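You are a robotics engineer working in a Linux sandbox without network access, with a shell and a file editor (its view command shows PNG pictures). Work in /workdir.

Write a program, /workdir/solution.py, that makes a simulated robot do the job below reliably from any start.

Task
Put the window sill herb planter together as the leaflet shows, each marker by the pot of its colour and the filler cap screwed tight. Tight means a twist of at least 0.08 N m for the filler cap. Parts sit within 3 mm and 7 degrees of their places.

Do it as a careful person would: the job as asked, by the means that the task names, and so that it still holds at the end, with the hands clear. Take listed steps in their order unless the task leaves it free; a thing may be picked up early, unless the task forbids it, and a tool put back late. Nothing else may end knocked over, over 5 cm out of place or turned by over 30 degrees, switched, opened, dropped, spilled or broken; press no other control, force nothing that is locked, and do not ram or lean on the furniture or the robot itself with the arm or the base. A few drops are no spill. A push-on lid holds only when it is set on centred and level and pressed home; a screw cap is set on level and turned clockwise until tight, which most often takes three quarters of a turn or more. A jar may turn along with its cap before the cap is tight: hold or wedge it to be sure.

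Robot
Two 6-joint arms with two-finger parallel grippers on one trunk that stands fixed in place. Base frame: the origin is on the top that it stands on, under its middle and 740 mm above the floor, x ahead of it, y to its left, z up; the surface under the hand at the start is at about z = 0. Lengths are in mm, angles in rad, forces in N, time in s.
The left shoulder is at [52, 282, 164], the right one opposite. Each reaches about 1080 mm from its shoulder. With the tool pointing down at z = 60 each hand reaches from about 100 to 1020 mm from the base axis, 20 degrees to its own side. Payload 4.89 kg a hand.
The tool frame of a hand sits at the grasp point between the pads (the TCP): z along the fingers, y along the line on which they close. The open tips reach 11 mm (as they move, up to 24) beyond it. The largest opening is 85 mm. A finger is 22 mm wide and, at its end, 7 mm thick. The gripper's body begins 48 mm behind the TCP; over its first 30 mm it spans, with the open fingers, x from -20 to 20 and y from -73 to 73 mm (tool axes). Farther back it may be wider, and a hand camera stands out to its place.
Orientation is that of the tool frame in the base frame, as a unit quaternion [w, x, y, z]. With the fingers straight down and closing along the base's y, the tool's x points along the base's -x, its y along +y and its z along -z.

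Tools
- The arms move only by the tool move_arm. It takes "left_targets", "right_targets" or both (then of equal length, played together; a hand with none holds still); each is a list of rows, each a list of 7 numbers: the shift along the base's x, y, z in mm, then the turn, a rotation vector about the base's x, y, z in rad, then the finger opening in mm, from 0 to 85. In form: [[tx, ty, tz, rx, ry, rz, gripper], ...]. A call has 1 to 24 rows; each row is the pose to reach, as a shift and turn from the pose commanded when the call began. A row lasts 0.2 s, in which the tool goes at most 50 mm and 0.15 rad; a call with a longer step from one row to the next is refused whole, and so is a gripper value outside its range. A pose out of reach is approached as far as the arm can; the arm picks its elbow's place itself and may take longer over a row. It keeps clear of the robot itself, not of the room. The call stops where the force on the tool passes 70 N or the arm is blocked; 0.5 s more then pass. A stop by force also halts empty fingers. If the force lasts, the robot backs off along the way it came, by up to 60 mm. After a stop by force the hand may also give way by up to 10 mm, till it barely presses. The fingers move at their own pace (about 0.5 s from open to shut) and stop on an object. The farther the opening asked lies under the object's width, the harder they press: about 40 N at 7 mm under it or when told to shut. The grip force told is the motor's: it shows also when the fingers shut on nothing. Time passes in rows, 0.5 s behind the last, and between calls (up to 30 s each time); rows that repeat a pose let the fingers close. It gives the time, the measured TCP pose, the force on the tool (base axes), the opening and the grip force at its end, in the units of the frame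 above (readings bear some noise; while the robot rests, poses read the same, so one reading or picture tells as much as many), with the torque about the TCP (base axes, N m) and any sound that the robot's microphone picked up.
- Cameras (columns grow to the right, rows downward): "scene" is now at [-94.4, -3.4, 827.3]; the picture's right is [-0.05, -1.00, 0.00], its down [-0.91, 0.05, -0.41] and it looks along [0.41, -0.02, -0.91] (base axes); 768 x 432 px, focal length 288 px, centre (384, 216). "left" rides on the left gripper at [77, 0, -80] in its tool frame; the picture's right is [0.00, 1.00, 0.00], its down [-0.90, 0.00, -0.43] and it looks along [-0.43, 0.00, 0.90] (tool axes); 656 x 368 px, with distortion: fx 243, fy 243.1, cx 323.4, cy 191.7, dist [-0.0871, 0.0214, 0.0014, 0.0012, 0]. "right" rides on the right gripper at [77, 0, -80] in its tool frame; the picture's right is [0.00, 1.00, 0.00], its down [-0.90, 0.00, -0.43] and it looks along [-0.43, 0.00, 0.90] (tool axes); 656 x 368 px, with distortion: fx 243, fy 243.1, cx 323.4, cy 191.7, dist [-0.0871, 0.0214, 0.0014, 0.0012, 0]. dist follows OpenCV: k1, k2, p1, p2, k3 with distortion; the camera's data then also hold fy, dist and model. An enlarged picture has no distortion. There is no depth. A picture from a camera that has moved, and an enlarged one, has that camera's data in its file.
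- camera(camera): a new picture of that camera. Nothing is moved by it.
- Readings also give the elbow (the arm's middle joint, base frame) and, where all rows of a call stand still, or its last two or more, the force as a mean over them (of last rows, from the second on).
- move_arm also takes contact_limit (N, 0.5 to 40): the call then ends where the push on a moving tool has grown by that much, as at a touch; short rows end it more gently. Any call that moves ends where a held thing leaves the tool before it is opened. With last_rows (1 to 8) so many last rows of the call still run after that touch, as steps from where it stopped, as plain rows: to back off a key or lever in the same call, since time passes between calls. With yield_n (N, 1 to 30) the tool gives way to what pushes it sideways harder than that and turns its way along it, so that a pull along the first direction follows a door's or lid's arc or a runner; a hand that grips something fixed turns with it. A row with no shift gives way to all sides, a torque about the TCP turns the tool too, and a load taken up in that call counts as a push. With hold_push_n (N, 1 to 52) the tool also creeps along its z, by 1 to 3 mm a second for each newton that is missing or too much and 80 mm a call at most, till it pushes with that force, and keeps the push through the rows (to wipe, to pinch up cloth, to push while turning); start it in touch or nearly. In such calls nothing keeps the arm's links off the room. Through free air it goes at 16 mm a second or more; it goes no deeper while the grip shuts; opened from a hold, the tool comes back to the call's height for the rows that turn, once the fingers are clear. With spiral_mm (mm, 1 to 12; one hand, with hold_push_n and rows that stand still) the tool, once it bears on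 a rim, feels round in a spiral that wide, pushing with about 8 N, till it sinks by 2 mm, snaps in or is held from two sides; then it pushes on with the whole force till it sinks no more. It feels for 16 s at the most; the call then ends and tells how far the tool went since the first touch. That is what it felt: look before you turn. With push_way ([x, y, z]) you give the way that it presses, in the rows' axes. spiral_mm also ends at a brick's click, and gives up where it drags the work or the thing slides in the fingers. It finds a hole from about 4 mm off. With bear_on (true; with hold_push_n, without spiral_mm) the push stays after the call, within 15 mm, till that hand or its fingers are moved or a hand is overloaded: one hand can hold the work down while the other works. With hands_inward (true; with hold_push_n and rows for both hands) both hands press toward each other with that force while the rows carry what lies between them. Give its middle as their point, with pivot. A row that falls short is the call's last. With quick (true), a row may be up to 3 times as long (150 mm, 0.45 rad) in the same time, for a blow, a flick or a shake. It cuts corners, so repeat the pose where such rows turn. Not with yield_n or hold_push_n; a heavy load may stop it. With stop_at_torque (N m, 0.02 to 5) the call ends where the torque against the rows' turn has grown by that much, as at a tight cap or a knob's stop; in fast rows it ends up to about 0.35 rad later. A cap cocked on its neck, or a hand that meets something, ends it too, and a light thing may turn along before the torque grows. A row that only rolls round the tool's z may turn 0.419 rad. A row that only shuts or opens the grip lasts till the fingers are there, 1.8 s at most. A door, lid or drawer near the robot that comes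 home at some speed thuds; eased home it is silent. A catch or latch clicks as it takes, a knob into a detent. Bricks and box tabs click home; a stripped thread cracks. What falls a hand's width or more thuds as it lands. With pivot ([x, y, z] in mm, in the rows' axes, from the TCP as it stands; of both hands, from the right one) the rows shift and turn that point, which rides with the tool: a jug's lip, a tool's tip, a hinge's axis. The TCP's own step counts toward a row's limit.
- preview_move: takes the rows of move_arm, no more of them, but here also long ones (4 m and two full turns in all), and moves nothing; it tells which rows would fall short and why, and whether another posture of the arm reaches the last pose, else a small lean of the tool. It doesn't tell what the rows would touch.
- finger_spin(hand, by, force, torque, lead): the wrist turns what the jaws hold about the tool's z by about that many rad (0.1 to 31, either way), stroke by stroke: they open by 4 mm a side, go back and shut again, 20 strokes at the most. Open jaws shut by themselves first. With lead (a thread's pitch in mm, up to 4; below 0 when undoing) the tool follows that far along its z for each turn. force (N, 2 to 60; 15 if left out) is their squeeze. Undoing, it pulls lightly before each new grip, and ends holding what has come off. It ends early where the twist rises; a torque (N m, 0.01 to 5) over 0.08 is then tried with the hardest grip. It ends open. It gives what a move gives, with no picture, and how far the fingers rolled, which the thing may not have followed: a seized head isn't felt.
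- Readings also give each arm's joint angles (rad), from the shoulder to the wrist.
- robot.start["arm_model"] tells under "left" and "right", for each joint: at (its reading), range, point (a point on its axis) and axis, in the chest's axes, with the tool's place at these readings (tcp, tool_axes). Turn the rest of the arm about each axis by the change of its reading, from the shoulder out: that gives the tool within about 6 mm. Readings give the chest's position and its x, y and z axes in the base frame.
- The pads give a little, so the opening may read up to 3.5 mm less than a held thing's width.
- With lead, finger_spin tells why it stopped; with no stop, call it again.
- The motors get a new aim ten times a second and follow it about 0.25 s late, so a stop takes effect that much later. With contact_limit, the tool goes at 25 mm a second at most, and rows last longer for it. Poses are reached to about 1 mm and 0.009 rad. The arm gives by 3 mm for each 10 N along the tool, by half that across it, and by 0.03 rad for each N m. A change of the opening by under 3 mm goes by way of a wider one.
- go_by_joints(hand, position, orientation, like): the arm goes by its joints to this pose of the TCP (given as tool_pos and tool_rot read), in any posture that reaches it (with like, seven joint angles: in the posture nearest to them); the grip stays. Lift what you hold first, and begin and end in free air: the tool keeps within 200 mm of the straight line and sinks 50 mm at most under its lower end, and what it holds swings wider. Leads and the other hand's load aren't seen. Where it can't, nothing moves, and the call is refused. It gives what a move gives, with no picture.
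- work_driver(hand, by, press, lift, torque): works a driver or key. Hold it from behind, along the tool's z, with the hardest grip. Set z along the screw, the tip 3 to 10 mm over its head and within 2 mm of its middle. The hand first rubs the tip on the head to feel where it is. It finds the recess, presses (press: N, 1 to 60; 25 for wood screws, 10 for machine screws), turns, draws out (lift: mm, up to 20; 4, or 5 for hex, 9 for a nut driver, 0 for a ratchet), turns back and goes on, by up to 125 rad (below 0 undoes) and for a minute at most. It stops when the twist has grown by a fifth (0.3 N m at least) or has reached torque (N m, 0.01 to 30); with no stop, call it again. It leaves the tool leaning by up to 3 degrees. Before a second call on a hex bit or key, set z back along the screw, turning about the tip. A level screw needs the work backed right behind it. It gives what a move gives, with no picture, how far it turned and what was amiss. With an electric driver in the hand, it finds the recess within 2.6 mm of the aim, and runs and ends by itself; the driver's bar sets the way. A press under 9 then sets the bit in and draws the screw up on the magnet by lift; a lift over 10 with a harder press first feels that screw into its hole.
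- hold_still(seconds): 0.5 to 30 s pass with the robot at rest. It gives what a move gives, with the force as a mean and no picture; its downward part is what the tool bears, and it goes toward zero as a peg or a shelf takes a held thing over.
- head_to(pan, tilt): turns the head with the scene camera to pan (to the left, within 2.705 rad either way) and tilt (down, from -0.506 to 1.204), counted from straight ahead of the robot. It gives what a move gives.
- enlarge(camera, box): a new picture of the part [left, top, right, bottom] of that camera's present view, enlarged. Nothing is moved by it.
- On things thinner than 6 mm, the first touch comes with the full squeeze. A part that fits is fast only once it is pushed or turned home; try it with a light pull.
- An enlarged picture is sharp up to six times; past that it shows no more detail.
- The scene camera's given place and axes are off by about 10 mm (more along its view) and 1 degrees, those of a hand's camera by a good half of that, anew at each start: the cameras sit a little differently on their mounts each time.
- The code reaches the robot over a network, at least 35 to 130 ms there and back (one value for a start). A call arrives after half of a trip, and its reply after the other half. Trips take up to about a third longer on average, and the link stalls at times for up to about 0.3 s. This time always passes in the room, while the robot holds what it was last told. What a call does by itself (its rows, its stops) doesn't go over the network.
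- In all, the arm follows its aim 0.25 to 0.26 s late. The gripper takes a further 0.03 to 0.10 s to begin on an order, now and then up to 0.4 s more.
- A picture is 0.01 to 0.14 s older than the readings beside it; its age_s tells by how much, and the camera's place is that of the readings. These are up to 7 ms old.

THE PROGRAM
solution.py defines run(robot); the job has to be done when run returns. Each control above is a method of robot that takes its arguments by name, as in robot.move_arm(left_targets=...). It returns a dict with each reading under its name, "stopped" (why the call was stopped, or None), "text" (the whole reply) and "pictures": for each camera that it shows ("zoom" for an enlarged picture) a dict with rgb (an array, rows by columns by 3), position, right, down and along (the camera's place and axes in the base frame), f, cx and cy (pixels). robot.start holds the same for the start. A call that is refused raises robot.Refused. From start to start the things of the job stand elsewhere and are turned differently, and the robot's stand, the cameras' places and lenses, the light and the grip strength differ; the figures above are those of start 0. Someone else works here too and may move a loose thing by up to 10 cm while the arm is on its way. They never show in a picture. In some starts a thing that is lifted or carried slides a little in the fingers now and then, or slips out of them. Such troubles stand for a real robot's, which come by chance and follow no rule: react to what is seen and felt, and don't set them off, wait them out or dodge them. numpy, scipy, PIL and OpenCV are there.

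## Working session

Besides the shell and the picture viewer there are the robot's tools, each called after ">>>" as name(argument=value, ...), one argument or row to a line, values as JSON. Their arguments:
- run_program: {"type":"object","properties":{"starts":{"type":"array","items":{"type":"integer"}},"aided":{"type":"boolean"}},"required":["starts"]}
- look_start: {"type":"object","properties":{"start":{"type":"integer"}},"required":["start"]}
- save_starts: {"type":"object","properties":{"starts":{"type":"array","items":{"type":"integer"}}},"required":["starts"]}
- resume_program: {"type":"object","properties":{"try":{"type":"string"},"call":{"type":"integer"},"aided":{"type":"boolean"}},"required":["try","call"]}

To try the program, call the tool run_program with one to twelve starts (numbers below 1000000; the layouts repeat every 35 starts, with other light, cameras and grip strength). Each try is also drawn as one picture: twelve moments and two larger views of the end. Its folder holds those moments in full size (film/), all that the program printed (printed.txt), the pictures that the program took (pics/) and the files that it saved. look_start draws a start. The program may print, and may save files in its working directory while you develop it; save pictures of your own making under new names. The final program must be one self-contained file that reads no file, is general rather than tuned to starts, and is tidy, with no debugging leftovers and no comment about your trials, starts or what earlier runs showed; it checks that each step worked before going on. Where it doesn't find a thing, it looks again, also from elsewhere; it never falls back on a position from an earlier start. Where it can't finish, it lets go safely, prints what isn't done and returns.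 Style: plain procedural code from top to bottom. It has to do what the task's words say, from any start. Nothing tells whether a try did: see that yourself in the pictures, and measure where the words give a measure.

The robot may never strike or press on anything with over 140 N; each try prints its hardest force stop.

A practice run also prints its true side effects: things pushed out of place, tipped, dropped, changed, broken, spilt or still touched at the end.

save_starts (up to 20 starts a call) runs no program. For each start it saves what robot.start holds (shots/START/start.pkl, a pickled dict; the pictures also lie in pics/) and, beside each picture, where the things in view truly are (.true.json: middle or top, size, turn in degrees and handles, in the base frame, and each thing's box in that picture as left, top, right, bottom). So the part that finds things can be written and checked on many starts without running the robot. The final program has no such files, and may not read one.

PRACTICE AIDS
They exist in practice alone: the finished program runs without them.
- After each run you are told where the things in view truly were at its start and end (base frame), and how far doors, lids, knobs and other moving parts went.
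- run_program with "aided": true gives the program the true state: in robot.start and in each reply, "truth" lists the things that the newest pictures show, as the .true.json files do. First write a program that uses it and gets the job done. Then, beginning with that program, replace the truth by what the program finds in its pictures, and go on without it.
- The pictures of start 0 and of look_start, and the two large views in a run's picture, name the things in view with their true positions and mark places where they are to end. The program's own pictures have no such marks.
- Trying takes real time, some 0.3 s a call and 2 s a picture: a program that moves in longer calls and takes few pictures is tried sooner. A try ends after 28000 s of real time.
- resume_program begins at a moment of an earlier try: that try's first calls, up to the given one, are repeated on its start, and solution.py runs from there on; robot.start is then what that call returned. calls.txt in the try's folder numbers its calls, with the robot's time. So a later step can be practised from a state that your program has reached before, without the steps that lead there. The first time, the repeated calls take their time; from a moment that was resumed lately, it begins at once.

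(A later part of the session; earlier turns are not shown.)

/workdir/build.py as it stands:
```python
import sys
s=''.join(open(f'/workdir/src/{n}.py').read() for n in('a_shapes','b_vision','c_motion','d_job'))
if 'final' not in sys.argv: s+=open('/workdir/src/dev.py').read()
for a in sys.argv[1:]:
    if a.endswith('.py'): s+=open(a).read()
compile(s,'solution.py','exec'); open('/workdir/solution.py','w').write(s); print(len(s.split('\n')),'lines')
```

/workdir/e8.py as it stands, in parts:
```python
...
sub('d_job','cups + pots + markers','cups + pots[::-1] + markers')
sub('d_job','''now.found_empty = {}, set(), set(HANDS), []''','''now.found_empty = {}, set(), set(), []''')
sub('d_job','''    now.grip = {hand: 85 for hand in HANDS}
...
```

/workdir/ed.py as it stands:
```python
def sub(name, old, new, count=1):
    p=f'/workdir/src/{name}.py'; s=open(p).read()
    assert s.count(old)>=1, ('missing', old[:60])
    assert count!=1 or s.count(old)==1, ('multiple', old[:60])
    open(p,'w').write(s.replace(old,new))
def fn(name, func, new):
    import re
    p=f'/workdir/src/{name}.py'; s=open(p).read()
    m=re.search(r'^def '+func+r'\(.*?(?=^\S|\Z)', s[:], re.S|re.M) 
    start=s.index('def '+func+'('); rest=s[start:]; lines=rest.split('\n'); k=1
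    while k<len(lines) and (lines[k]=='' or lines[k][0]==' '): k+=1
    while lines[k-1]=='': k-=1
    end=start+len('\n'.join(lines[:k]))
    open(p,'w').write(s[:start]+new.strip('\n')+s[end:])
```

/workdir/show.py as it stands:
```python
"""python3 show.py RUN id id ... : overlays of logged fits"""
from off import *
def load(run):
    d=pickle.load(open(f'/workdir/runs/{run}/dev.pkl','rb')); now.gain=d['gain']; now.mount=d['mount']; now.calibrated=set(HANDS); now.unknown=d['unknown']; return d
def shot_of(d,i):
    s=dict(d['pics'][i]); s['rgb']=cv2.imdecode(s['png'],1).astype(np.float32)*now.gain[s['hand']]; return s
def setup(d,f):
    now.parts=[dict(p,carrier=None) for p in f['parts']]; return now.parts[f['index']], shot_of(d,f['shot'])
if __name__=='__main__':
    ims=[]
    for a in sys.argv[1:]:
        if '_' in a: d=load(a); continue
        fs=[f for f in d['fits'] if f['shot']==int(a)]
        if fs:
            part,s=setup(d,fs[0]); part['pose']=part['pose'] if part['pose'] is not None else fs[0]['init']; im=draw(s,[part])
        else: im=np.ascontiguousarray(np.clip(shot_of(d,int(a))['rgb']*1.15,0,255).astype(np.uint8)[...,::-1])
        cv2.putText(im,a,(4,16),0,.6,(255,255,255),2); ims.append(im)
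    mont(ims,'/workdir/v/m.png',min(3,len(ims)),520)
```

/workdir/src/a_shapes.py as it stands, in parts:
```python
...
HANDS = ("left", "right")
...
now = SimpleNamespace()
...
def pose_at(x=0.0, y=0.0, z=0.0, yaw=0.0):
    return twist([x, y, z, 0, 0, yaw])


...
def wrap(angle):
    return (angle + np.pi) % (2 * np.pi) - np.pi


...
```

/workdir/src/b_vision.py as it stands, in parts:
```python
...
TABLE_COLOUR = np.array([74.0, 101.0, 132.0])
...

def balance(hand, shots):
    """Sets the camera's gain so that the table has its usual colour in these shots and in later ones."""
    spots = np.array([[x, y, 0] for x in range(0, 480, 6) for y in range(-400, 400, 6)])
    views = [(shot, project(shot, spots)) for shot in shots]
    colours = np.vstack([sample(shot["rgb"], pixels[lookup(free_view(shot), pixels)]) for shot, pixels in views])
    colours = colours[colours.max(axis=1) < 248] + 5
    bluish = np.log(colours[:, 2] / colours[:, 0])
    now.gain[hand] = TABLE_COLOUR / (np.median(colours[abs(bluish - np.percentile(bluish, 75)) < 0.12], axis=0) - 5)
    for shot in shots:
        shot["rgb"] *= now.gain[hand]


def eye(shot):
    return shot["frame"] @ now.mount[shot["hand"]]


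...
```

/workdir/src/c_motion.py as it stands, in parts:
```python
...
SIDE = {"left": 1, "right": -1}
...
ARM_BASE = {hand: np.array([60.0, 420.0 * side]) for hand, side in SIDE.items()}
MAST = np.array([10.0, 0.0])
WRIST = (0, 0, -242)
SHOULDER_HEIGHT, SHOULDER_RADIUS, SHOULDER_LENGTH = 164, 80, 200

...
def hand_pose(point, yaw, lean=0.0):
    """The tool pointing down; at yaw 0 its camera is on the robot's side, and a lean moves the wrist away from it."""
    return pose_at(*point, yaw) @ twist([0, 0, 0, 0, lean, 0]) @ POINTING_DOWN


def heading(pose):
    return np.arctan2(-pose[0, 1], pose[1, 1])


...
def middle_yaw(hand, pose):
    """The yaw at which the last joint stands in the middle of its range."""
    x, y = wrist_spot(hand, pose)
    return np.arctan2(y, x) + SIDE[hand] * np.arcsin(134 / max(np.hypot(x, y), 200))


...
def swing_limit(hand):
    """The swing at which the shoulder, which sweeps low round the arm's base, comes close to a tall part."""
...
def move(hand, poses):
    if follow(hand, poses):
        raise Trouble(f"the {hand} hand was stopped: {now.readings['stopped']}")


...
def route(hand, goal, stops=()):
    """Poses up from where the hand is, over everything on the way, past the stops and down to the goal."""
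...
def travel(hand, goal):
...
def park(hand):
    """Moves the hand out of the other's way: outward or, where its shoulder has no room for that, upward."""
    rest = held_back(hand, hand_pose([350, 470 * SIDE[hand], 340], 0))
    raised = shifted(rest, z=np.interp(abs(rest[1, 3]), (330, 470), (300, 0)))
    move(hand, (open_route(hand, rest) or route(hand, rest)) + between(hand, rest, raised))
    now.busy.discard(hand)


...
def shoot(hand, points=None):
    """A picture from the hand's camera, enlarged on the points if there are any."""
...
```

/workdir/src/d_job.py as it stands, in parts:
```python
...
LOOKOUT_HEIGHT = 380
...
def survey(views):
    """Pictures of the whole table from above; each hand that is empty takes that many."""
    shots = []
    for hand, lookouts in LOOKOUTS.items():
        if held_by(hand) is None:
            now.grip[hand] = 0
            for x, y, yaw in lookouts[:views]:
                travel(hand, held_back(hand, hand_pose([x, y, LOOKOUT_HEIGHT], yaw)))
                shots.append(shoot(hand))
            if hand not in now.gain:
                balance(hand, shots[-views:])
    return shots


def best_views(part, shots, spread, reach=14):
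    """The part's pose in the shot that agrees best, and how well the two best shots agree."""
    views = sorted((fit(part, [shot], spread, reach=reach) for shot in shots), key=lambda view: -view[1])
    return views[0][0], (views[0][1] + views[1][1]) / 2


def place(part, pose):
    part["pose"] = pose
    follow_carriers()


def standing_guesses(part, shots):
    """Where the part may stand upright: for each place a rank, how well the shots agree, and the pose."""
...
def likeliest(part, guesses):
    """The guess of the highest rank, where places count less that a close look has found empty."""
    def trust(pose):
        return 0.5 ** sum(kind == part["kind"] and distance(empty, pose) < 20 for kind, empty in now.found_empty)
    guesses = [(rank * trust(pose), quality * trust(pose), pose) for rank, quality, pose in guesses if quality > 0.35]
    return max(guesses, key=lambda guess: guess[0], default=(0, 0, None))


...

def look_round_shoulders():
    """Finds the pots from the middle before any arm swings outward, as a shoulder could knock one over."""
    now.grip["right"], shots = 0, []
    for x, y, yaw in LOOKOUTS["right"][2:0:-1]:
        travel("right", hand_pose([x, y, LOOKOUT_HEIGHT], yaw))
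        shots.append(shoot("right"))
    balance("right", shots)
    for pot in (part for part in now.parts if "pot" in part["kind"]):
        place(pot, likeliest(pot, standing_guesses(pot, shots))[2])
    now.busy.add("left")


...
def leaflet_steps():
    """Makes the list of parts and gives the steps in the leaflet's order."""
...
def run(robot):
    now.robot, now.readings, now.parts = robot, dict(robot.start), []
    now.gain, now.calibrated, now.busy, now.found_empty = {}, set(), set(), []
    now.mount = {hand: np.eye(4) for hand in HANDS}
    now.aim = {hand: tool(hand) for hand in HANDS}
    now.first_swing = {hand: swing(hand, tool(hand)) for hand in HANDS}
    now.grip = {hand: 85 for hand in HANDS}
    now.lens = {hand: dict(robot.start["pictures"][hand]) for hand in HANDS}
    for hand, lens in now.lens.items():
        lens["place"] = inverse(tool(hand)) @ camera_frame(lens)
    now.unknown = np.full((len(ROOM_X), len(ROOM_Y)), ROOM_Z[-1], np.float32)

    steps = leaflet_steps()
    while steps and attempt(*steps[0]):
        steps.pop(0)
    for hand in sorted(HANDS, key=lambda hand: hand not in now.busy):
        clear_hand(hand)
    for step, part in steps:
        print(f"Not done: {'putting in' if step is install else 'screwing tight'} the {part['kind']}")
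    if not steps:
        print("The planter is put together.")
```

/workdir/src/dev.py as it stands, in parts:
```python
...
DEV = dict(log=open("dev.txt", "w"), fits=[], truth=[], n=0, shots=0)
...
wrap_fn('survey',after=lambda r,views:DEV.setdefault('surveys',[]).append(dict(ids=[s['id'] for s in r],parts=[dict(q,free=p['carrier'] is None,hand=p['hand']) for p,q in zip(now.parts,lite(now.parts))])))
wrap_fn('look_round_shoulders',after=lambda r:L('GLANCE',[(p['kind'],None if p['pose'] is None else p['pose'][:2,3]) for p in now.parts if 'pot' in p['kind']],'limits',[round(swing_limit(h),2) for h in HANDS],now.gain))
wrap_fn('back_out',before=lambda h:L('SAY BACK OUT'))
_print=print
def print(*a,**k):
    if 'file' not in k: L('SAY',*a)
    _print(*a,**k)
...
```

>>> run_program(
  starts=[20,5],
  aided=true,
)

```text
start 20: the program ran to its end; ended at 1071 s after 860 calls; force stops 0; side effects: none; picture: runs/033_start20/film.png
truly, at the start (base frame, mm): planter trough middle [415.0, -37.0, 33.0], turned -85.0 degrees; planter lid middle [165.0, 4.0, 13.0], turned 109.0 degrees; wick cup middle [511.0, 380.0, 30.0], turned -50.0 degrees; basil pot middle [152.0, 294.0, 51.0], turned -82.0 degrees; basil marker middle [379.0, -333.0, 30.0], turned -87.0 degrees; wick cup middle [325.0, 283.0, 30.0], turned -9.0 degrees; sage pot middle [429.0, 166.0, 51.0], turned 165.0 degrees; sage marker middle [381.0, -388.0, 30.0], turned -87.0 degrees; wick cup middle [417.0, 335.0, 30.0], turned -34.0 degrees; chives pot middle [316.0, 166.0, 54.0], turned -80.0 degrees; chives marker middle [376.0, -278.0, 30.0], turned -87.0 degrees; gauge tube middle [437.0, -295.0, 49.0], turned -87.0 degrees; float stick middle [440.0, -365.0, 56.0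], turned -87.0 degrees; filler cap middle [185.0, -269.0, 8.0], turned 97.0 degrees; door panel middle [296.0, 497.0, 74.0], turned -90.0 degrees; leaflet middle [601.0, 6.0, 133.0], turned -91.0 degrees
truly, at the end (base frame, mm): planter trough middle [415.0, -37.0, 33.0], turned -85.0 degrees; planter lid middle [416.0, -36.0, 72.0], turned -85.0 degrees; wick cup middle [429.0, -81.0, 57.0], turned -131.0 degrees; basil pot middle [417.0, 71.0, 87.0], turned -37.0 degrees; basil marker middle [373.0, 67.0, 74.0], turned -85.0 degrees; wick cup middle [417.0, 70.0, 57.0], turned -56.0 degrees; sage pot middle [423.0, -6.0, 87.0], turned -171.0 degrees; sage marker middle [379.0, -9.0, 74.0], turned -85.0 degrees; wick cup middle [423.0, -5.0, 57.0], turned -113.0 degrees; chives pot middle [430.0, -82.0, 90.0], turned -90.0 degrees; chives marker middle [386.0, -85.0, 74.0], turned -85.0 degrees; gauge tube middle [451.0, -146.0, 60.0], turned -26.0 degrees; float stick middle [450.0, -146.0, 72.0], turned -76.0 degrees; filler cap middle [407.0, -150.0, 80.0], turned -9.0 degrees; door panel middle [296.0, 497.0, 74.0], turned -90.0 degrees; name plate middle [221.0, 497.0, 33.0], turned -90.0 degrees
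basil pot: the basil pot does not sit in its place
basil pot: the basil pot is no longer where it was seen
basil pot: the basil pot was not found
basil pot: the basil pot is no longer where it was seen
The planter is put together.

start 5: the program ran to its end; ended at 560 s after 482 calls; force stops 0; side effects: none; picture: runs/033_start5/film.png
truly, at the start (base frame, mm): planter trough middle [423.0, -14.0, 33.0], turned -88.0 degrees; planter lid middle [128.0, -96.0, 13.0], turned 96.0 degrees; wick cup middle [108.0, 235.0, 30.0], turned 126.0 degrees; basil pot middle [251.0, 324.0, 51.0], turned 14.0 degrees; basil marker middle [331.0, -350.0, 30.0], turned -68.0 degrees; wick cup middle [188.0, 132.0, 30.0], turned 104.0 degrees; sage pot middle [421.0, 246.0, 51.0], turned -35.0 degrees; sage marker middle [352.0, -401.0, 30.0], turned -68.0 degrees; wick cup middle [435.0, 423.0, 30.0], turned -104.0 degrees; chives pot middle [327.0, 338.0, 54.0], turned 110.0 degrees; chives marker middle [310.0, -300.0, 30.0], turned -68.0 degrees; gauge tube middle [374.0, -295.0, 49.0], turned -68.0 degrees; float stick middle [400.0, -360.0, 56.0], turned -68.0 degrees; filler cap middle [230.0, -252.0, 8.0], turned 73.0 degrees; leaflet middle [619.0, -61.0, 133.0], turned -87.0 degrees; door panel middle [296.0, 497.0, 74.0], turned -90.0 degrees
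truly, at the end (base frame, mm): planter trough middle [422.0, -23.0, 33.0], turned -89.0 degrees; planter lid middle [421.0, -24.0, 72.0], turned -89.0 degrees; wick cup middle [428.0, 83.0, 57.0], turned -129.0 degrees; basil pot middle [429.0, 82.0, 87.0], turned 72.0 degrees; basil marker middle [384.0, 81.0, 74.0], turned -89.0 degrees; wick cup middle [430.0, 6.0, 57.0], turned 92.0 degrees; sage pot middle [430.0, 5.0, 87.0], turned -69.0 degrees; sage marker middle [386.0, 5.0, 74.0], turned -88.0 degrees; wick cup middle [432.0, -70.0, 57.0], turned -134.0 degrees; chives pot middle [432.0, -71.0, 90.0], turned 54.0 degrees; chives marker middle [388.0, -71.0, 74.0], turned -89.0 degrees; gauge tube middle [450.0, -136.0, 60.0], turned -43.0 degrees; float stick middle [450.0, -136.0, 72.0], turned -47.0 degrees; filler cap middle [406.0, -137.0, 80.0], turned 152.0 degrees; door panel middle [296.0, 497.0, 74.0], turned -90.0 degrees; panel holder middle [261.0, 497.0, 14.0], turned -90.0 degrees
The planter is put together.
```

```bash
cd /workdir; grep -h GLANCE runs/033_*/dev.txt | cut -c1-330; n=$(grep -n "INSTALL basil pot" runs/033_start20/dev.txt | head -1 | cut -d: -f1); m=$(grep -n "INSTALL sage pot" runs/033_start20/dev.txt | head -1 | cut -d: -f1); sed -n ${n},${m}p runs/033_start20/dev.txt | grep -v "found \(lid\|holder\|sage\|chives\)\|look . lid\|preview" | sed "s/\['stopped in row.*//" | cut -c1-200 | head -70; grep -c preview runs/033_start20/dev.txt; grep "plan cup" runs/033_start20/dev.txt
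```

```text
[5 9s] GLANCE [('chives pot', None), ('sage pot', None), ('basil pot', None)] limits [3.14, 3.14] {'right': array([1., 1., 1.])}
[5 9s] GLANCE [('chives pot', array([320.3, 337.7])), ('sage pot', array([412.6, 245.3])), ('basil pot', array([245.6, 324. ]))] limits [np.float64(0.71), 3.14] {'right': array([0.9, 0.9, 0.9])}
[196 356s] INSTALL basil pot
[208 386s]   attitude basil pot 0.9 err [-1.   2.3] dfoot 10.5 tilt 81.6/81 true [208.0, 318.0, 23.0] # [60, 61, 62]
[208 386s]  plan basil pot [160.7 297.5  13.8] left (0, 0, 57) yaw 102 lean -0.6534719528513386
[210 401s]   look l basil pot OK [0.91] moved [-0.1 -0.5  0. ] err [-1.1  1.8] dfoot 10.5 tilt 81.6/81 true [208.0, 318.0, 23.0] # 63
[212 402s]   look l basil pot OK [0.92] moved [ 0.1 -0.1  0. ] err [-0.9  1.6] dfoot 10.5 tilt 81.6/81 true [208.0, 318.0, 23.0] # 64
[214 403s]     move_arm l {'contact_limit': 5} [218.2 322.8  29.1] w 62.3 F [0.2, -0.2, -0.3] [] 
[217 409s]   gripped 44.8 20.6
[218 409s]     move_arm l {} [409.8  72.6 183.9] w 44.4 F [0.5, 0.9, -0.4] ['the left upper arm leant on something, up to 12 N'] 
[219 414s]   hold basil pot [0.2, 0.17, 0.13, 0.13, 0.18, 0.21, 0.21, 0.26, 0.26, 0.17, 0.28, 0.25] w 44.4 moved [0. 0. 0.] err [-2.   0.6] dfoot -13.4 tilt 0.3/73 true [417.0, 71.0, 173.0] # 65
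[220 414s]   goal [409.8  71.  101.2] yaw -10
[223 417s]     move_arm l {'contact_limit': 4} [409.8  70.  153.7] w 44.4 F [0.0, -0.2, 0.3] [] 
[225 420s]     move_arm l {'contact_limit': 4} [410.1  71.5 119.9] w 44.4 F [-1.4, 0.5, -1.4] [] TOUCH
[226 422s]     move_arm l {'contact_limit': 7} [410.9  71.  116.6] w 44.4 F [-0.4, -0.4, -0.7] [] TOUCH
[231 429s]   look l basil pot FAIL [0.31] moved [ 1.2  0.7 -4.9] err [1.8 0. ] dfoot -43.4 tilt 1.6/91 true [413.0, 70.0, 103.0] # 68
[234 431s]   look l basil pot FAIL [0.15] moved [-0.2  0.5 -1.4] err [1.8 0. ] dfoot -39.5 tilt 0.5/91 true [413.0, 70.0, 103.0] # 70
[237 434s]   look l basil pot FAIL [0.28] moved [ 0.5 -1.1  2.1] err [-1.5 -1.4] dfoot -37.0 tilt 4.1/91 true [413.0, 70.0, 103.0] # 72
[237 434s] SAY basil pot: the basil pot does not sit in its place
[237 434s] INSTALL basil pot
[240 436s]   look l basil pot FAIL [0.31] moved [ 1.2 -0.1 -3.7] err [0.9 0.1] dfoot -42.3 tilt 2.3/91 true [413.0, 70.0, 103.0] # 74
[243 439s]   look l basil pot FAIL [0.21] moved [-1.1  0.8 12.6] err [0.3 1.3] dfoot -25.7 tilt 0.8/91 true [413.0, 70.0, 103.0] # 76
[246 442s]   look l basil pot FAIL [0.27] moved [ 0.8 -0.8  2.5] err [-1.4 -1.1] dfoot -36.6 tilt 4.0/91 true [413.0, 70.0, 103.0] # 78
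[261 471s]  found basil pot None
[287 525s]  found basil pot err [60.9 34.5] dfoot -75.0 tilt 80.8/91 true [413.0, 70.0, 103.0]
[294 555s]   attitude basil pot 0.15 err [ 7.4 -5.4] dfoot -27.2 tilt 53.2/91 true [413.0, 70.0, 103.0] # [97, 98, 99]
[294 555s] SAY basil pot: the basil pot is no longer where it was seen
[294 555s] INSTALL basil pot
[297 568s]   look l basil pot FAIL [0.29] moved [ 0.8  1.9 -4.6] err [ 1.6 -0. ] dfoot -43.2 tilt 2.3/91 true [413.0, 70.0, 103.0] # 101
[300 571s]   look l basil pot FAIL [0.19] moved [-0.7 -0.3 14.8] err [-0.3  0.5] dfoot -23.7 tilt 1.8/91 true [413.0, 70.0, 103.0] # 103
[303 574s]   look l basil pot FAIL [0.23] moved [ 0.2 -1.   1.7] err [-0.7 -1.5] dfoot -37.0 tilt 3.0/91 true [413.0, 70.0, 103.0] # 105
[318 603s]  found basil pot None
[344 658s]  found basil pot None
[344 658s] SAY basil pot: the basil pot was not found
[344 658s] INSTALL basil pot
[347 683s]   look l basil pot FAIL [0.29] moved [ 0.9  0.6 -5.3] err [ 1.9 -0.1] dfoot -43.6 tilt 1.2/91 true [413.0, 70.0, 103.0] # 125
[350 686s]   look l basil pot FAIL [0.19] moved [-0.1  0.4 -6. ] err [ 1.9 -0.9] dfoot -44.3 tilt 1.4/91 true [413.0, 70.0, 103.0] # 127
[353 689s]   look l basil pot FAIL [0.26] moved [ 0.6 -1.3  0.4] err [-1.3 -1.6] dfoot -38.6 tilt 3.9/91 true [413.0, 70.0, 103.0] # 129
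[368 718s]  found basil pot err [ 79.7 -49.7] dfoot -75.0 tilt 80.8/91 true [413.0, 70.0, 103.0]
[376 748s]   attitude basil pot 0.35 err [-34.1  -8.3] dfoot -33.7 tilt 8.0/91 true [413.0, 70.0, 103.0] # [136, 137, 138]
[376 748s] SAY basil pot: the basil pot is no longer where it was seen
[376 748s] INSTALL basil pot
[379 759s]   look l basil pot FAIL [0.31] moved [ 1.   0.3 -4. ] err [ 1. -0.] dfoot -42.5 tilt 1.8/91 true [413.0, 70.0, 103.0] # 140
[382 761s]   look l basil pot FAIL [0.15] moved [-0.5  0.1 10.9] err [0.9 0.5] dfoot -27.2 tilt 0.6/91 true [413.0, 70.0, 103.0] # 142
[385 764s]   look l basil pot FAIL [0.3] moved [ 1.  -1.5 -1.1] err [-0.9 -2. ] dfoot -40.1 tilt 3.9/91 true [413.0, 70.0, 103.0] # 144
[400 794s]  found basil pot None
[426 851s]  found basil pot err [64.3  3.2] dfoot -75.0 tilt 80.8/91 true [413.0, 70.0, 103.0]
[432 882s]   attitude basil pot 0.95 err [-0.6  1.6] dfoot 4.9 tilt 90.4/91 true [413.0, 70.0, 103.0] # [163, 164, 165]
[432 882s]  plan basil pot [463.   62.1 103.3] left (0, 0, 57) yaw -109 lean 0.8072040828808802
[434 897s]   look l basil pot OK [0.9] moved [ 0.8 -0.4  0. ] err [0.2 1.3] dfoot 4.9 tilt 90.4/91 true [413.0, 70.0, 103.0] # 166
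[436 898s]   look l basil pot OK [0.83] moved [0.2 0.1 0. ] err [0.4 1.2] dfoot 4.9 tilt 90.4/91 true [413.0, 70.0, 103.0] # 167
[438 898s]     move_arm l {'contact_limit': 5} [402.2  71.9 108.4] w 61.8 F [0.6, 0.0, 0.0] [] 
[440 904s]   gripped 44.9 20.6
[443 911s]   hold basil pot [0.7] w 44.9 moved [-2.3 -4.5  1.4] err [-0.3  0.2] dfoot -0.8 tilt 6.4/0 true [415.0, 71.0, 171.0] # 168
[444 911s]   goal [417.4  75.2  98.9] yaw 65
[446 912s]     move_arm l {'contact_limit': 4} [417.5  75.7 152.8] w 44.9 F [0.7, 0.2, -1.1] [] 
[447 914s]     move_arm l {'contact_limit': 4} [416.9  75.4 146.7] w 44.9 F [0.2, 0.0, 0.2] [] TOUCH
[448 915s]     move_arm l {'contact_limit': 9} [417.1  75.7 146.7] w 44.9 F [0.0, -0.9, 0.3] [] TOUCH
[449 916s]     move_arm l {'hold_push_n': 8, 'spiral_mm': 4, 'push_way': [0, 0, -1]} [418.7  73.8 109.3] w 44.4 F [1.0, 0.1, 1.7] ['the left tool went since the first touch: [1.3, -1.8, -37.2]', 'stop
[450 928s]     move_arm l {'contact_limit': 7} [418.8  73.8 109.3] w 44.4 F [0.0, -0.1, 1.2] [] TOUCH
[455 937s]   look l basil pot OK [0.83] moved [-0.3  0.4 -0.8] err [-0.5  0.2] dfoot 0.1 tilt 0.2/0 true [417.0, 71.0, 87.0] # 171
[455 937s] INSTALL sage pot
36
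[132 269s]  plan cup [510.3 378.7  -0. ] left (0, 0, 52) yaw 10 lean 0
[155 300s]  plan cup [416.1 336.2  -0. ] left (0, 0, 52) yaw 2 lean 0
[176 331s]  plan cup [324.8 282.1  -0. ] left (0, 0, 52) yaw 2 lean 0
```

```bash
cd /workdir && grep "look . \(trough\|lid\)" runs/033_start5/dev.txt | sed 's/.*true/true/' | uniq -w 30 | head; grep -n "INSTALL cap" -B16 runs/033_start5/dev.txt | grep -v preview | sed "s/\['stopped in row.*//" | cut -c1-200
```

```text
true [128.0, -96.0, 13.0] # 14
true [128.0, -96.0, 13.0] # 15
true [423.0, -14.0, 33.0] # 18
true [424.0, -13.0, 72.0] # 19
true [424.0, -13.0, 72.0] # 23
true [421.0, -23.0, 72.0] # 24
true [421.0, -23.0, 72.0] # 26
true [421.0, -23.0, 71.0] # 27
true [421.0, -24.0, 72.0] # 28
true [421.0, -24.0, 72.0] # 33
12-[34 64s]  found basil pot err [1.2 2.3] dfoot -0.0 tilt 0.0/0 true [251.0, 324.0, 51.0]
13-[34 64s]  found cup err [1.1 1.4] dfoot -0.0 tilt 0.0/0 true [435.0, 423.0, 30.0]
14-[34 64s]  found cup err [-1.5  3.2] dfoot -0.0 tilt 0.0/0 true [188.0, 132.0, 30.0]
15-[34 64s]  found cup err [-1.4  5.1] dfoot -0.0 tilt 0.0/0 true [108.0, 235.0, 30.0]
16-[34 64s]  plan lid [126.8 -92.9  13. ] right (8, 10, -3) yaw 90 lean 0
17-[36 78s]   look r lid OK [0.82] moved [ 1.9 -2.8 -0. ] err [0.7 0.3] dfoot -0.0 dyaw 0.2 tilt 0.0/0 true [128.0, -96.0, 13.0] # 14
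18-[39 80s]   look r lid OK [0.75] moved [ 0.6 -0.1 -0. ] err [1.3 0.2] dfoot -0.0 dyaw 0.2 tilt 0.0/0 true [128.0, -96.0, 13.0] # 15
19-[41 81s]     move_arm r {'contact_limit': 5} [117.8 -87.4  26.1] w 61.6 F [0.5, 0.0, -0.2] [] 
20-[45 87s]   hold lid [0.79] w 30.5 moved [1.5 0.  1. ] err [ 2.  -0.5] dfoot 0.5 dyaw 0.1 tilt 0.3/0 true [129.0, -96.0, 43.0] # 16
21-[46 88s]   gripped 30.5 36.4
22-[49 96s]   hold lid [0.91] w 30.5 moved [ 0.3  0.6 -0.4] err [-0.2  1.2] dfoot 1.1 dyaw -0.6 tilt 0.1/0 true [449.0, -14.0, 197.0] # 17
23-[50 96s]   look r trough OK [1.0] moved [-0.9  1.1 -0. ] err [-0.8  1. ] dfoot -0.0 dyaw 179.3 tilt 0.0/0 true [423.0, -14.0, 33.0] # 18
24-[50 96s]   goal [433.5 -21.5  83.6] yaw 2
25-[53 99s]     move_arm r {'contact_limit': 4} [433.1 -22.3  92.9] w 30.5 F [-0.3, 0.7, -1.1] [] 
26-[55 101s]     move_arm r {'contact_limit': 4} [434.2 -21.1  84.1] w 30.5 F [0.0, -0.8, 0.4] [] TOUCH
27-[59 107s]   look r lid OK [0.98] moved [0.2 0.1 0.6] err [-0.9  0.4] dfoot 0.4 dyaw -0.6 tilt 0.1/0 true [424.0, -13.0, 72.0] # 19
28:[59 107s] INSTALL cap
```

```bash
cd /workdir && sed -n '/INSTALL cap/,/INSTALL tube/p' runs/033_start5/dev.txt | sed "s/\['stopped in row.*//" | cut -c1-230; for r in runs/0[12]*_start5 runs/0*_start40; do echo $r; grep "look . \(trough\|lid\)" $r/dev.txt 2>/dev/null | sed 's/.*true/true/' | uniq -w 20 | head -8 | tr '\n' ' '; echo; done; python3 show.py 033_start20 0 1 033_start5 0 1
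```

```text
[59 107s] INSTALL cap
[59 107s]  plan cap [ 230.1 -252.7   -0. ] right (0, 0, 10) yaw 285 lean -0.26
[61 112s]   look r cap OK [0.94] moved [ 1.   2.3 -0. ] err [1.1 1.6] dfoot -0.0 tilt 0.0/0 true [230.0, -252.0, 8.0] # 20
[63 113s]   look r cap OK [0.96] moved [ 0.3  0.1 -0. ] err [1.4 1.7] dfoot -0.0 tilt 0.0/0 true [230.0, -252.0, 8.0] # 21
[65 114s]     move_arm r {'contact_limit': 5} [ 230.4 -246.4   27.5] w 48.4 F [0.2, -0.6, 0.1] [] 
[67 118s]   gripped 30.7 36.8
[69 122s]   hold cap [0.85] w 30.7 moved [-0.3  1.   0.6] err [-1.2  1.1] dfoot 0.6 tilt 1.2/0 true [409.0, -127.0, 124.0] # 22
[70 122s]   look r lid OK [0.98] moved [ 0.9  0.5 -0. ] err [-0.   0.9] dfoot -0.0 dyaw -0.6 tilt 0.0/0 true [424.0, -13.0, 72.0] # 23
[70 122s]   goal [ 404.4 -126.6  104.8] yaw 1
[72 123s]     move_arm r {'contact_limit': 4} [ 404.1 -127.1  113.8] w 30.7 F [0.2, 0.1, 0.4] [] 
[73 125s]     move_arm r {'contact_limit': 4} [ 404.1 -127.1  111.3] w 30.7 F [0.0, 0.6, 1.4] [] TOUCH
[74 126s]     move_arm r {'contact_limit': 9} [ 404.1 -127.3  110.6] w 30.7 F [0.2, 0.9, 0.1] [] TOUCH
[75 127s]     move_arm r {'hold_push_n': 8, 'spiral_mm': 4, 'push_way': [0, 0, -1]} [ 400.2 -136.9  105.4] w 30.4 F [7.3, 6.1, 7.8] ['the right tool went since the first touch: [-4.0, -9.7, -0.1]'] 
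[79 147s]   look r lid OK [0.97] moved [ -2.9 -10.3   0. ] err [0.1 0.6] dfoot -0.0 dyaw -0.7 tilt 0.0/0 true [421.0, -23.0, 72.0] # 24
[80 147s]   look r cap OK [0.99] moved [-0.  -0.2 -0.2] err [-0.4  1. ] dfoot -0.2 tilt 0.1/0 true [406.0, -137.0, 86.0] # 25
[80 147s] SCREW
[83 153s]   look l lid OK [0.85] moved [-0.5 -0.6 -0. ] err [-0.4 -0. ] dfoot -0.0 dyaw -0.4 tilt 0.0/0 true [421.0, -23.0, 72.0] # 26
[86 155s]     move_arm l {'contact_limit': 3} [395.  112.2  95.7] w 0.2 F [-0.3, -0.3, 0.8] [] TOUCH
[87 157s]     move_arm l {'hold_push_n': 12, 'bear_on': True} [395.  112.2  95.7] w 0.2 F [-3.8, 0.9, 11.3] [] 
[89 160s]   look r lid OK [0.87] moved [0.6 0.8 0. ] err [0.2 0.8] dfoot -0.0 dyaw -0.8 tilt 0.0/0 true [421.0, -23.0, 71.0] # 27
[94 164s]     move_arm r {'contact_limit': 5} [ 406.3 -136.   103.6] w 45.7 F [-0.2, 0.1, -0.1] [] 
[96 167s]     finger_spin r {'hand': 'right', 'by': 9, 'force': 20, 'torque': 0.15, 'lead': 3} [ 405.5 -137.2  101.6] w 45.7 F [-0.3, -0.4, -0.1] ['fingers rolled: 9.006', 'strokes: 5'] 
[97 206s]     finger_spin r {'hand': 'right', 'by': 9, 'force': 20, 'torque': 0.15, 'lead': 3} [ 405.9 -137.1  101.1] w 45.7 F [-0.2, -0.4, -0.5] ['fingers rolled: 3.56', 'strokes: 4', 'stopped: the twist at the wrist rose to the 
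[103 241s]   look r lid OK [0.97] moved [ 0.1 -0.7 -0. ] err [0.3 1.1] dfoot -0.0 dyaw 0.2 tilt 0.0/0 true [421.0, -24.0, 72.0] # 28
[104 241s]   look r cap OK [1.0] moved [ 0.  -0.2 -0.1] err [-0.3  0.5] dfoot -0.1 tilt 0.1/0 true [406.0, -137.0, 80.0] # 29
[104 241s] INSTALL tube
runs/017_start5
true [128.0, -96.0, 13.0] # 12 true [423.0, -14.0, 33.0] # 15 true [423.0, -15.0, 72.0] # 16 true [424.0, -14.0, 72.0] # 21 true [424.0, -16.0, 72.0] # 79 true [423.0, -17.0, 72.0] # 91 
runs/023_start5
true [128.0, -96.0, 13.0] # 12 true [423.0, -14.0, 33.0] # 16 true [423.0, -13.0, 72.0] # 22 true [422.0, -14.0, 72.0] # 26 
runs/025_start5
true [128.0, -96.0, 13.0] # 12 true [423.0, -14.0, 33.0] # 16 true [422.0, -14.0, 72.0] # 17 true [422.0, -13.0, 72.0] # 40 true [422.0, -14.0, 72.0] # 41 true [422.0, -15.0, 71.0] # 44 true [424.0, -17.0, 72.0] # 51 true [423.0, -17.0, 72.0] # 74 
runs/020_start40
true [128.0, -96.0, 13.0] # 18 true [423.0, -14.0, 33.0] # 21 true [424.0, -13.0, 72.0] # 22 true [423.0, -14.0, 72.0] # 31 true [424.0, -14.0, 72.0] # 93 
```

View /workdir/v/m.png

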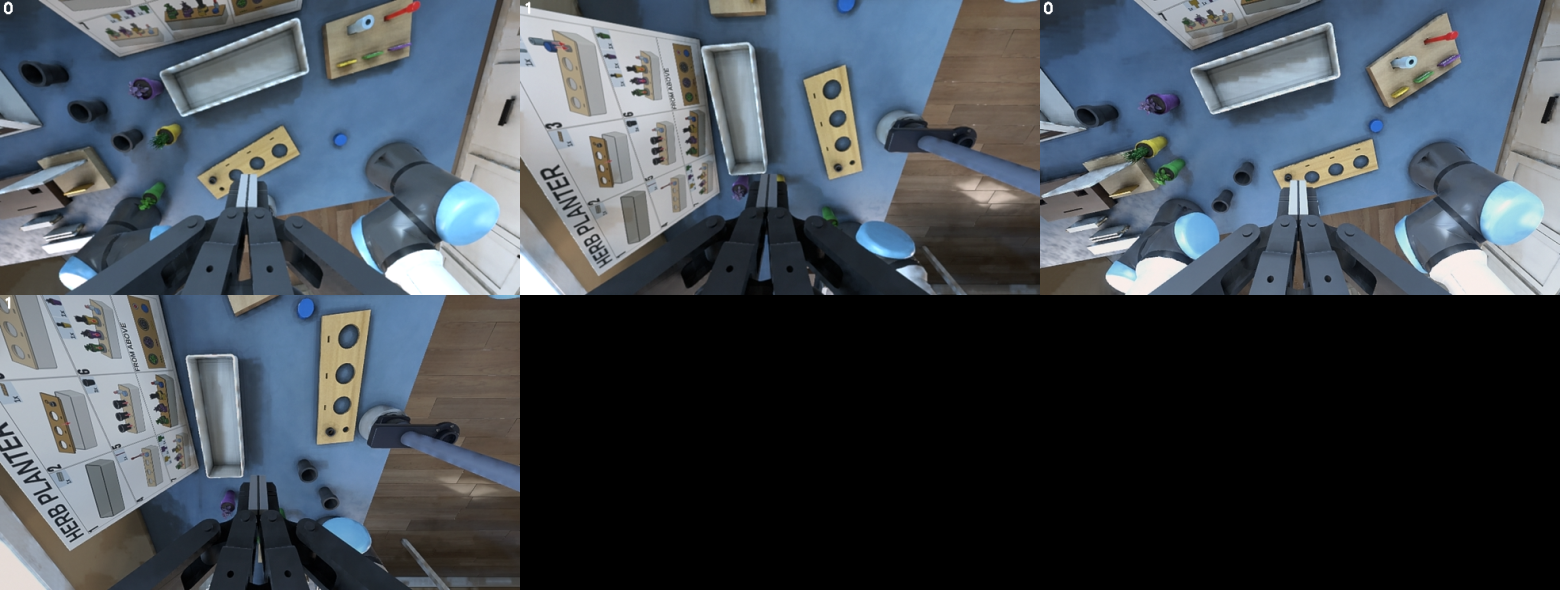

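```bash
cd /workdir && cat > e9.py <<'EOF'
from ed import *
fn('d_job','look_round_shoulders','''def look_round_shoulders():
    """Finds the pots from the middle before any arm swings outward, as a shoulder could knock one over."""
    now.grip["right"] = 0
    travel("right", hand_pose([330, -60, LOOKOUT_HEIGHT], 2.9))
    shots = [shoot("right")]
    balance("right", shots)
    for pot in (part for part in now.parts if "pot" in part["kind"]):
        place(pot, likeliest(pot, standing_guesses(pot, shots))[2])
    now.busy.add("left")
''')
sub('d_job','''    return views[0][0], (views[0][1] + views[1][1]) / 2
''','''    return views[0][0], np.mean([quality for _, quality in views[:2]])
''')
EOF
python3 e9.py; python3 build.py; ls runs/*/dev.pkl | wc -l; cat > t40.py <<'EOF'
import sys,pickle,glob,time
exec(''.join(open(f'/workdir/src/{n}.py').read() for n in('a_shapes','b_vision','c_motion','d_job')))
np.set_printoptions(suppress=True,linewidth=200,precision=2)
seen=set()
for f in sorted(glob.glob('/workdir/runs/0[123]*/dev.pkl'),reverse=True):
    run=f.split('/')[-2]; n=int(run.split('start')[1])
    if n in seen: continue
    try: d=pickle.load(open(f,'rb'))
    except Exception as e: continue
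    if not d.get('pics'): continue
    ps=[p for p in d['pics'][:4] if p['hand']=='right' and abs(wrap(heading(p['tool'])-2.9))<.1 and abs(p['tool'][1,3]+60)<5]
    if not ps: continue
    seen.add(n); p=ps[0]
    now.gain={}; now.mount={h:np.eye(4) for h in HANDS}; now.calibrated=set(); now.parts=[]; now.found_empty=[]; leaflet_steps()
    s=dict(p); s['rgb']=cv2.imdecode(p['png'],1).astype(np.float32); balance('right',[s]); out=[]
    for pot in (part for part in now.parts if "pot" in part["kind"]):
        r,q,pose=likeliest(pot, standing_guesses(pot,[s])); place(pot,pose)
        t=[t for t in p['truth'] if t['name']==pot['kind']]
        dd=int(np.hypot(t[0]['centre'][0]-60,t[0]['centre'][1]-420)) if t else -1
        out.append(f"{pot['kind'][:3]} d{dd} q{q:.2f} "+('None' if pose is None else f"e{np.linalg.norm(pose[:2,3]-t[0]['centre'][:2]):.0f}" if t else str(pose[:2,3].round())))
    print(run,now.gain['right']/d['gain']['right'],' | '.join(out),flush=True)
EOF
timeout 560 python3 t40.py
```

```text
1695 lines
57
033_start5 [1.01 1.01 1.  ] chi d279 q0.76 e7 | sag d400 q0.74 e8 | bas d213 q0.57 e5
033_start20 [1.05 1.05 1.06] chi d360 q0.67 e4 | sag d447 q0.63 e4 | bas d156 q0.00 None
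027_start6 [0.98 0.98 0.98] chi d321 q0.80 e3 | sag d473 q0.00 None | bas d321 q0.75 e2
026_start13 [1.15 1.16 1.14] chi d512 q0.81 e10 | sag d383 q0.83 e8 | bas d303 q0.85 e12
024_start53 [1.08 1.08 1.07] chi d400 q0.79 e2 | sag d495 q0.82 e3 | bas d308 q0.76 e2
024_start51 [1.02 1.03 1.04] chi d382 q0.72 e8 | sag d506 q0.68 e7 | bas d330 q0.39 e22
024_start50 [1.02 1.02 1.02] chi d500 q0.75 e5 | sag d342 q0.75 e4 | bas d388 q0.00 None
024_start49 [1.1  1.11 1.09] chi d378 q0.79 e6 | sag d446 q0.43 e96 | bas d469 q0.00 None
024_start48 [1.05 1.06 1.06] chi d512 q0.77 e14 | sag d383 q0.63 e13 | bas d303 q0.68 e15
024_start47 [1.01 1.01 1.01] chi d392 q0.73 e2 | sag d321 q0.72 e4 | bas d313 q0.00 None
024_start46 [1.01 1.03 1.03] chi d286 q0.68 e6 | sag d387 q0.77 e5 | bas d462 q0.68 e5
024_start45 [1.04 1.06 1.05] chi d376 q0.61 e9 | sag d301 q0.73 e11 | bas d534 q0.00 None
024_start44 [1.11 1.12 1.11] chi d281 q0.84 e10 | sag d357 q0.65 e5 | bas d359 q0.00 None
024_start43 [1.02 1.01 1.01] chi d433 q0.79 e8 | sag d376 q0.70 e7 | bas d325 q0.00 None
024_start42 [1.05 1.05 1.06] chi d542 q0.00 None | sag d328 q0.38 e11 | bas d264 q0.36 e3
024_start41 [0.98 0.98 0.96] chi d321 q0.53 e6 | sag d473 q0.00 None | bas d321 q0.84 e8
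023_start3 [1.05 1.07 1.08] chi d346 q0.45 e18 | sag d380 q0.72 e15 | bas d458 q0.62 e23
022_start9 [1.01 1.03 1.03] chi d281 q0.72 e11 | sag d357 q0.78 e9 | bas d359 q0.00 None
022_start2 [1.1  1.11 1.11] chi d280 q0.77 e1 | sag d408 q0.00 None | bas d211 q0.82 e3
022_start16 [1.06 1.07 1.08] chi d382 q0.71 e5 | sag d506 q0.70 e6 | bas d330 q0.00 None
021_start8 [1.03 1.03 1.03] chi d433 q0.72 e17 | sag d376 q0.69 e15 | bas d325 q0.00 None
021_start4 [1.01 1.   0.99] chi d253 q0.78 e3 | sag d358 q0.71 e4 | bas d338 q0.00 None
020_start40 [1.04 1.04 1.04] chi d279 q0.76 e14 | sag d400 q0.73 e12 | bas d213 q0.84 e14
020_start39 [1.03 1.05 1.05] chi d253 q0.74 e14 | sag d358 q0.78 e11 | bas d338 q0.00 None
020_start35 [1.07 1.09 1.08] chi d359 q0.78 e5 | sag d420 q0.76 e5 | bas d474 q0.00 None
020_start19 [1. 1. 1.] chi d532 q0.71 e10 | sag d374 q0.76 e9 | bas d239 q0.80 e10
020_start17 [1.02 1.05 1.05] chi d366 q0.75 e1 | sag d386 q0.63 e3 | bas d441 q0.00 None
020_start15 [1.01 1.   1.  ] chi d500 q0.75 e5 | sag d342 q0.81 e6 | bas d388 q0.74 e8
020_start1 [1.04 1.04 1.03] chi d358 q0.47 e9 | sag d387 q0.73 e7 | bas d282 q0.88 e8
018_start18 [1.06 1.06 1.06] chi d400 q0.73 e8 | sag d495 q0.71 e9 | bas d308 q0.68 e9
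018_start14 [0.97 0.98 0.97] chi d378 q0.68 e14 | sag d446 q0.00 None | bas d469 q0.00 None
018_start12 [1.03 1.03 1.03] chi d392 q0.72 e11 | sag d321 q0.80 e10 | bas d313 q0.00 None
018_start11 [1.07 1.1  1.09] chi d286 q0.78 e15 | sag d387 q0.81 e12 | bas d462 q0.36 e20
018_start10 [1.05 1.06 1.06] chi d376 q0.65 e15 | sag d301 q0.00 None | bas d534 q0.00 None
017_start7 [1.04 1.04 1.04] chi d542 q0.00 None | sag d328 q0.38 e14 | bas d264 q0.00 None
017_start0 [1.08 1.11 1.1 ] chi d359 q0.72 e8 | sag d420 q0.69 e9 | bas d474 q0.38 e5
```

```bash
cd /workdir && cat > e10.py <<'EOF'
from ed import *
fn('d_job','look_round_shoulders','''def look_round_shoulders():
    """Finds the pots near the arms' bases before an arm swings outward, as its shoulder could knock one over."""
    shots = []
    for hand, side in SIDE.items():
        now.grip[hand] = 0
        arm = pose_at(*ARM_BASE[hand], yaw=side * now.first_swing[hand])
        for yaw in (1.7, 2.4):
            move(hand, route(hand, arm @ hand_pose([340, -WRIST_OFFSET * side, LOOKOUT_HEIGHT], -yaw * side)))
            shots.append(shoot(hand))
        balance(shots[-2:])
    for pot in (part for part in now.parts if "pot" in part["kind"]):
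        place(pot, likeliest(pot, standing_guesses(pot, shots))[2])
''')
sub('c_motion','WRIST = (0, 0, -242)\n','WRIST, WRIST_OFFSET = (0, 0, -242), 134\n')
sub('c_motion','np.arcsin(134 / max','np.arcsin(WRIST_OFFSET / max')
sub('d_job','balance(hand, shots[-views:])','now.gain[hand] = balance(shots[-views:])')
sub('d_job','''now.found_empty = {}, set(), set(), []''','''now.found_empty = {}, set(), set(HANDS), []''')
sub('b_vision','''def balance(hand, shots):
    """Sets the camera's gain so that the table has its usual colour in these shots and in later ones."""''','''def balance(shots):
    """Tints a camera's shots so that the table has its usual colour; gives the gain that does so."""''')
sub('b_vision','''    now.gain[hand] = TABLE_COLOUR /''','''    gain = TABLE_COLOUR /''')
sub('b_vision','''        shot["rgb"] *= now.gain[hand]
''','''        shot["rgb"] *= gain
    return gain
''')
sub('dev',"[round(swing_limit(h),2) for h in HANDS],now.gain","[round(float(swing_limit(h)),2) for h in HANDS]")
EOF
python3 e10.py && cat > x6.py <<'EOF'
def survey(views):
    out=[]
    for p in now.parts:
        if 'pot' in p['kind']:
            t=[t for pic in DEV['pics'] for t in pic['truth'] if t['name']==p['kind']]
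            out.append(p['kind'][:3]+(f" d{np.hypot(t[0]['centre'][0]-60,t[0]['centre'][1]-420):.0f}" if t else '')+(' None' if p['pose'] is None else f" e{np.linalg.norm(p['pose'][:2,3]-t[0]['centre'][:2]):.0f}" if t else ' ?'))
    _print(out,[round(float(swing_limit(h)),2) for h in HANDS])
    now.gain={h:1 for h in HANDS}
    raise SystemError
def attempt(step,part):
    try: step(part)
    except SystemError: pass
def clear_hand(hand): park(hand)
def print(*a,**k):
    if 'file' in k: _print(*a,**k)
EOF
python3 build.py x6.py
```

```text
1714 lines
```

>>> run_program(
  starts=[20,3520,3555,2,5,7],
  aided=true,
)

```text
start 20: the simulator could not run this start; take another

start 3520: the simulator could not run this start; take another

start 3555: the simulator could not run this start; take another

start 2: the simulator could not run this start; take another

start 5: the simulator could not run this start; take another

start 7: the simulator could not run this start; take another
```

```bash
cd /workdir; ls runs | tail -12; ls runs/034* 2>/dev/null | head -30; cat x6.py; wc -l src/*.py
```

```text
026_start9
027_start2
027_start6
028_start20
028_start21
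028_start22
028_start23
028_start24
029_start20
031_start20
033_start20
033_start5
def survey(views):
    out=[]
    for p in now.parts:
        if 'pot' in p['kind']:
            t=[t for pic in DEV['pics'] for t in pic['truth'] if t['name']==p['kind']]
            out.append(p['kind'][:3]+(f" d{np.hypot(t[0]['centre'][0]-60,t[0]['centre'][1]-420):.0f}" if t else '')+(' None' if p['pose'] is None else f" e{np.linalg.norm(p['pose'][:2,3]-t[0]['centre'][:2]):.0f}" if t else ' ?'))
    _print(out,[round(float(swing_limit(h)),2) for h in HANDS])
    now.gain={h:1 for h in HANDS}
    raise SystemError
def attempt(step,part):
    try: step(part)
    except SystemError: pass
def clear_hand(hand): park(hand)
def print(*a,**k):
    if 'file' in k: _print(*a,**k)
  210 src/a_shapes.py
  369 src/b_vision.py
  318 src/c_motion.py
  717 src/d_job.py
   84 src/dev.py
 1698 total
```

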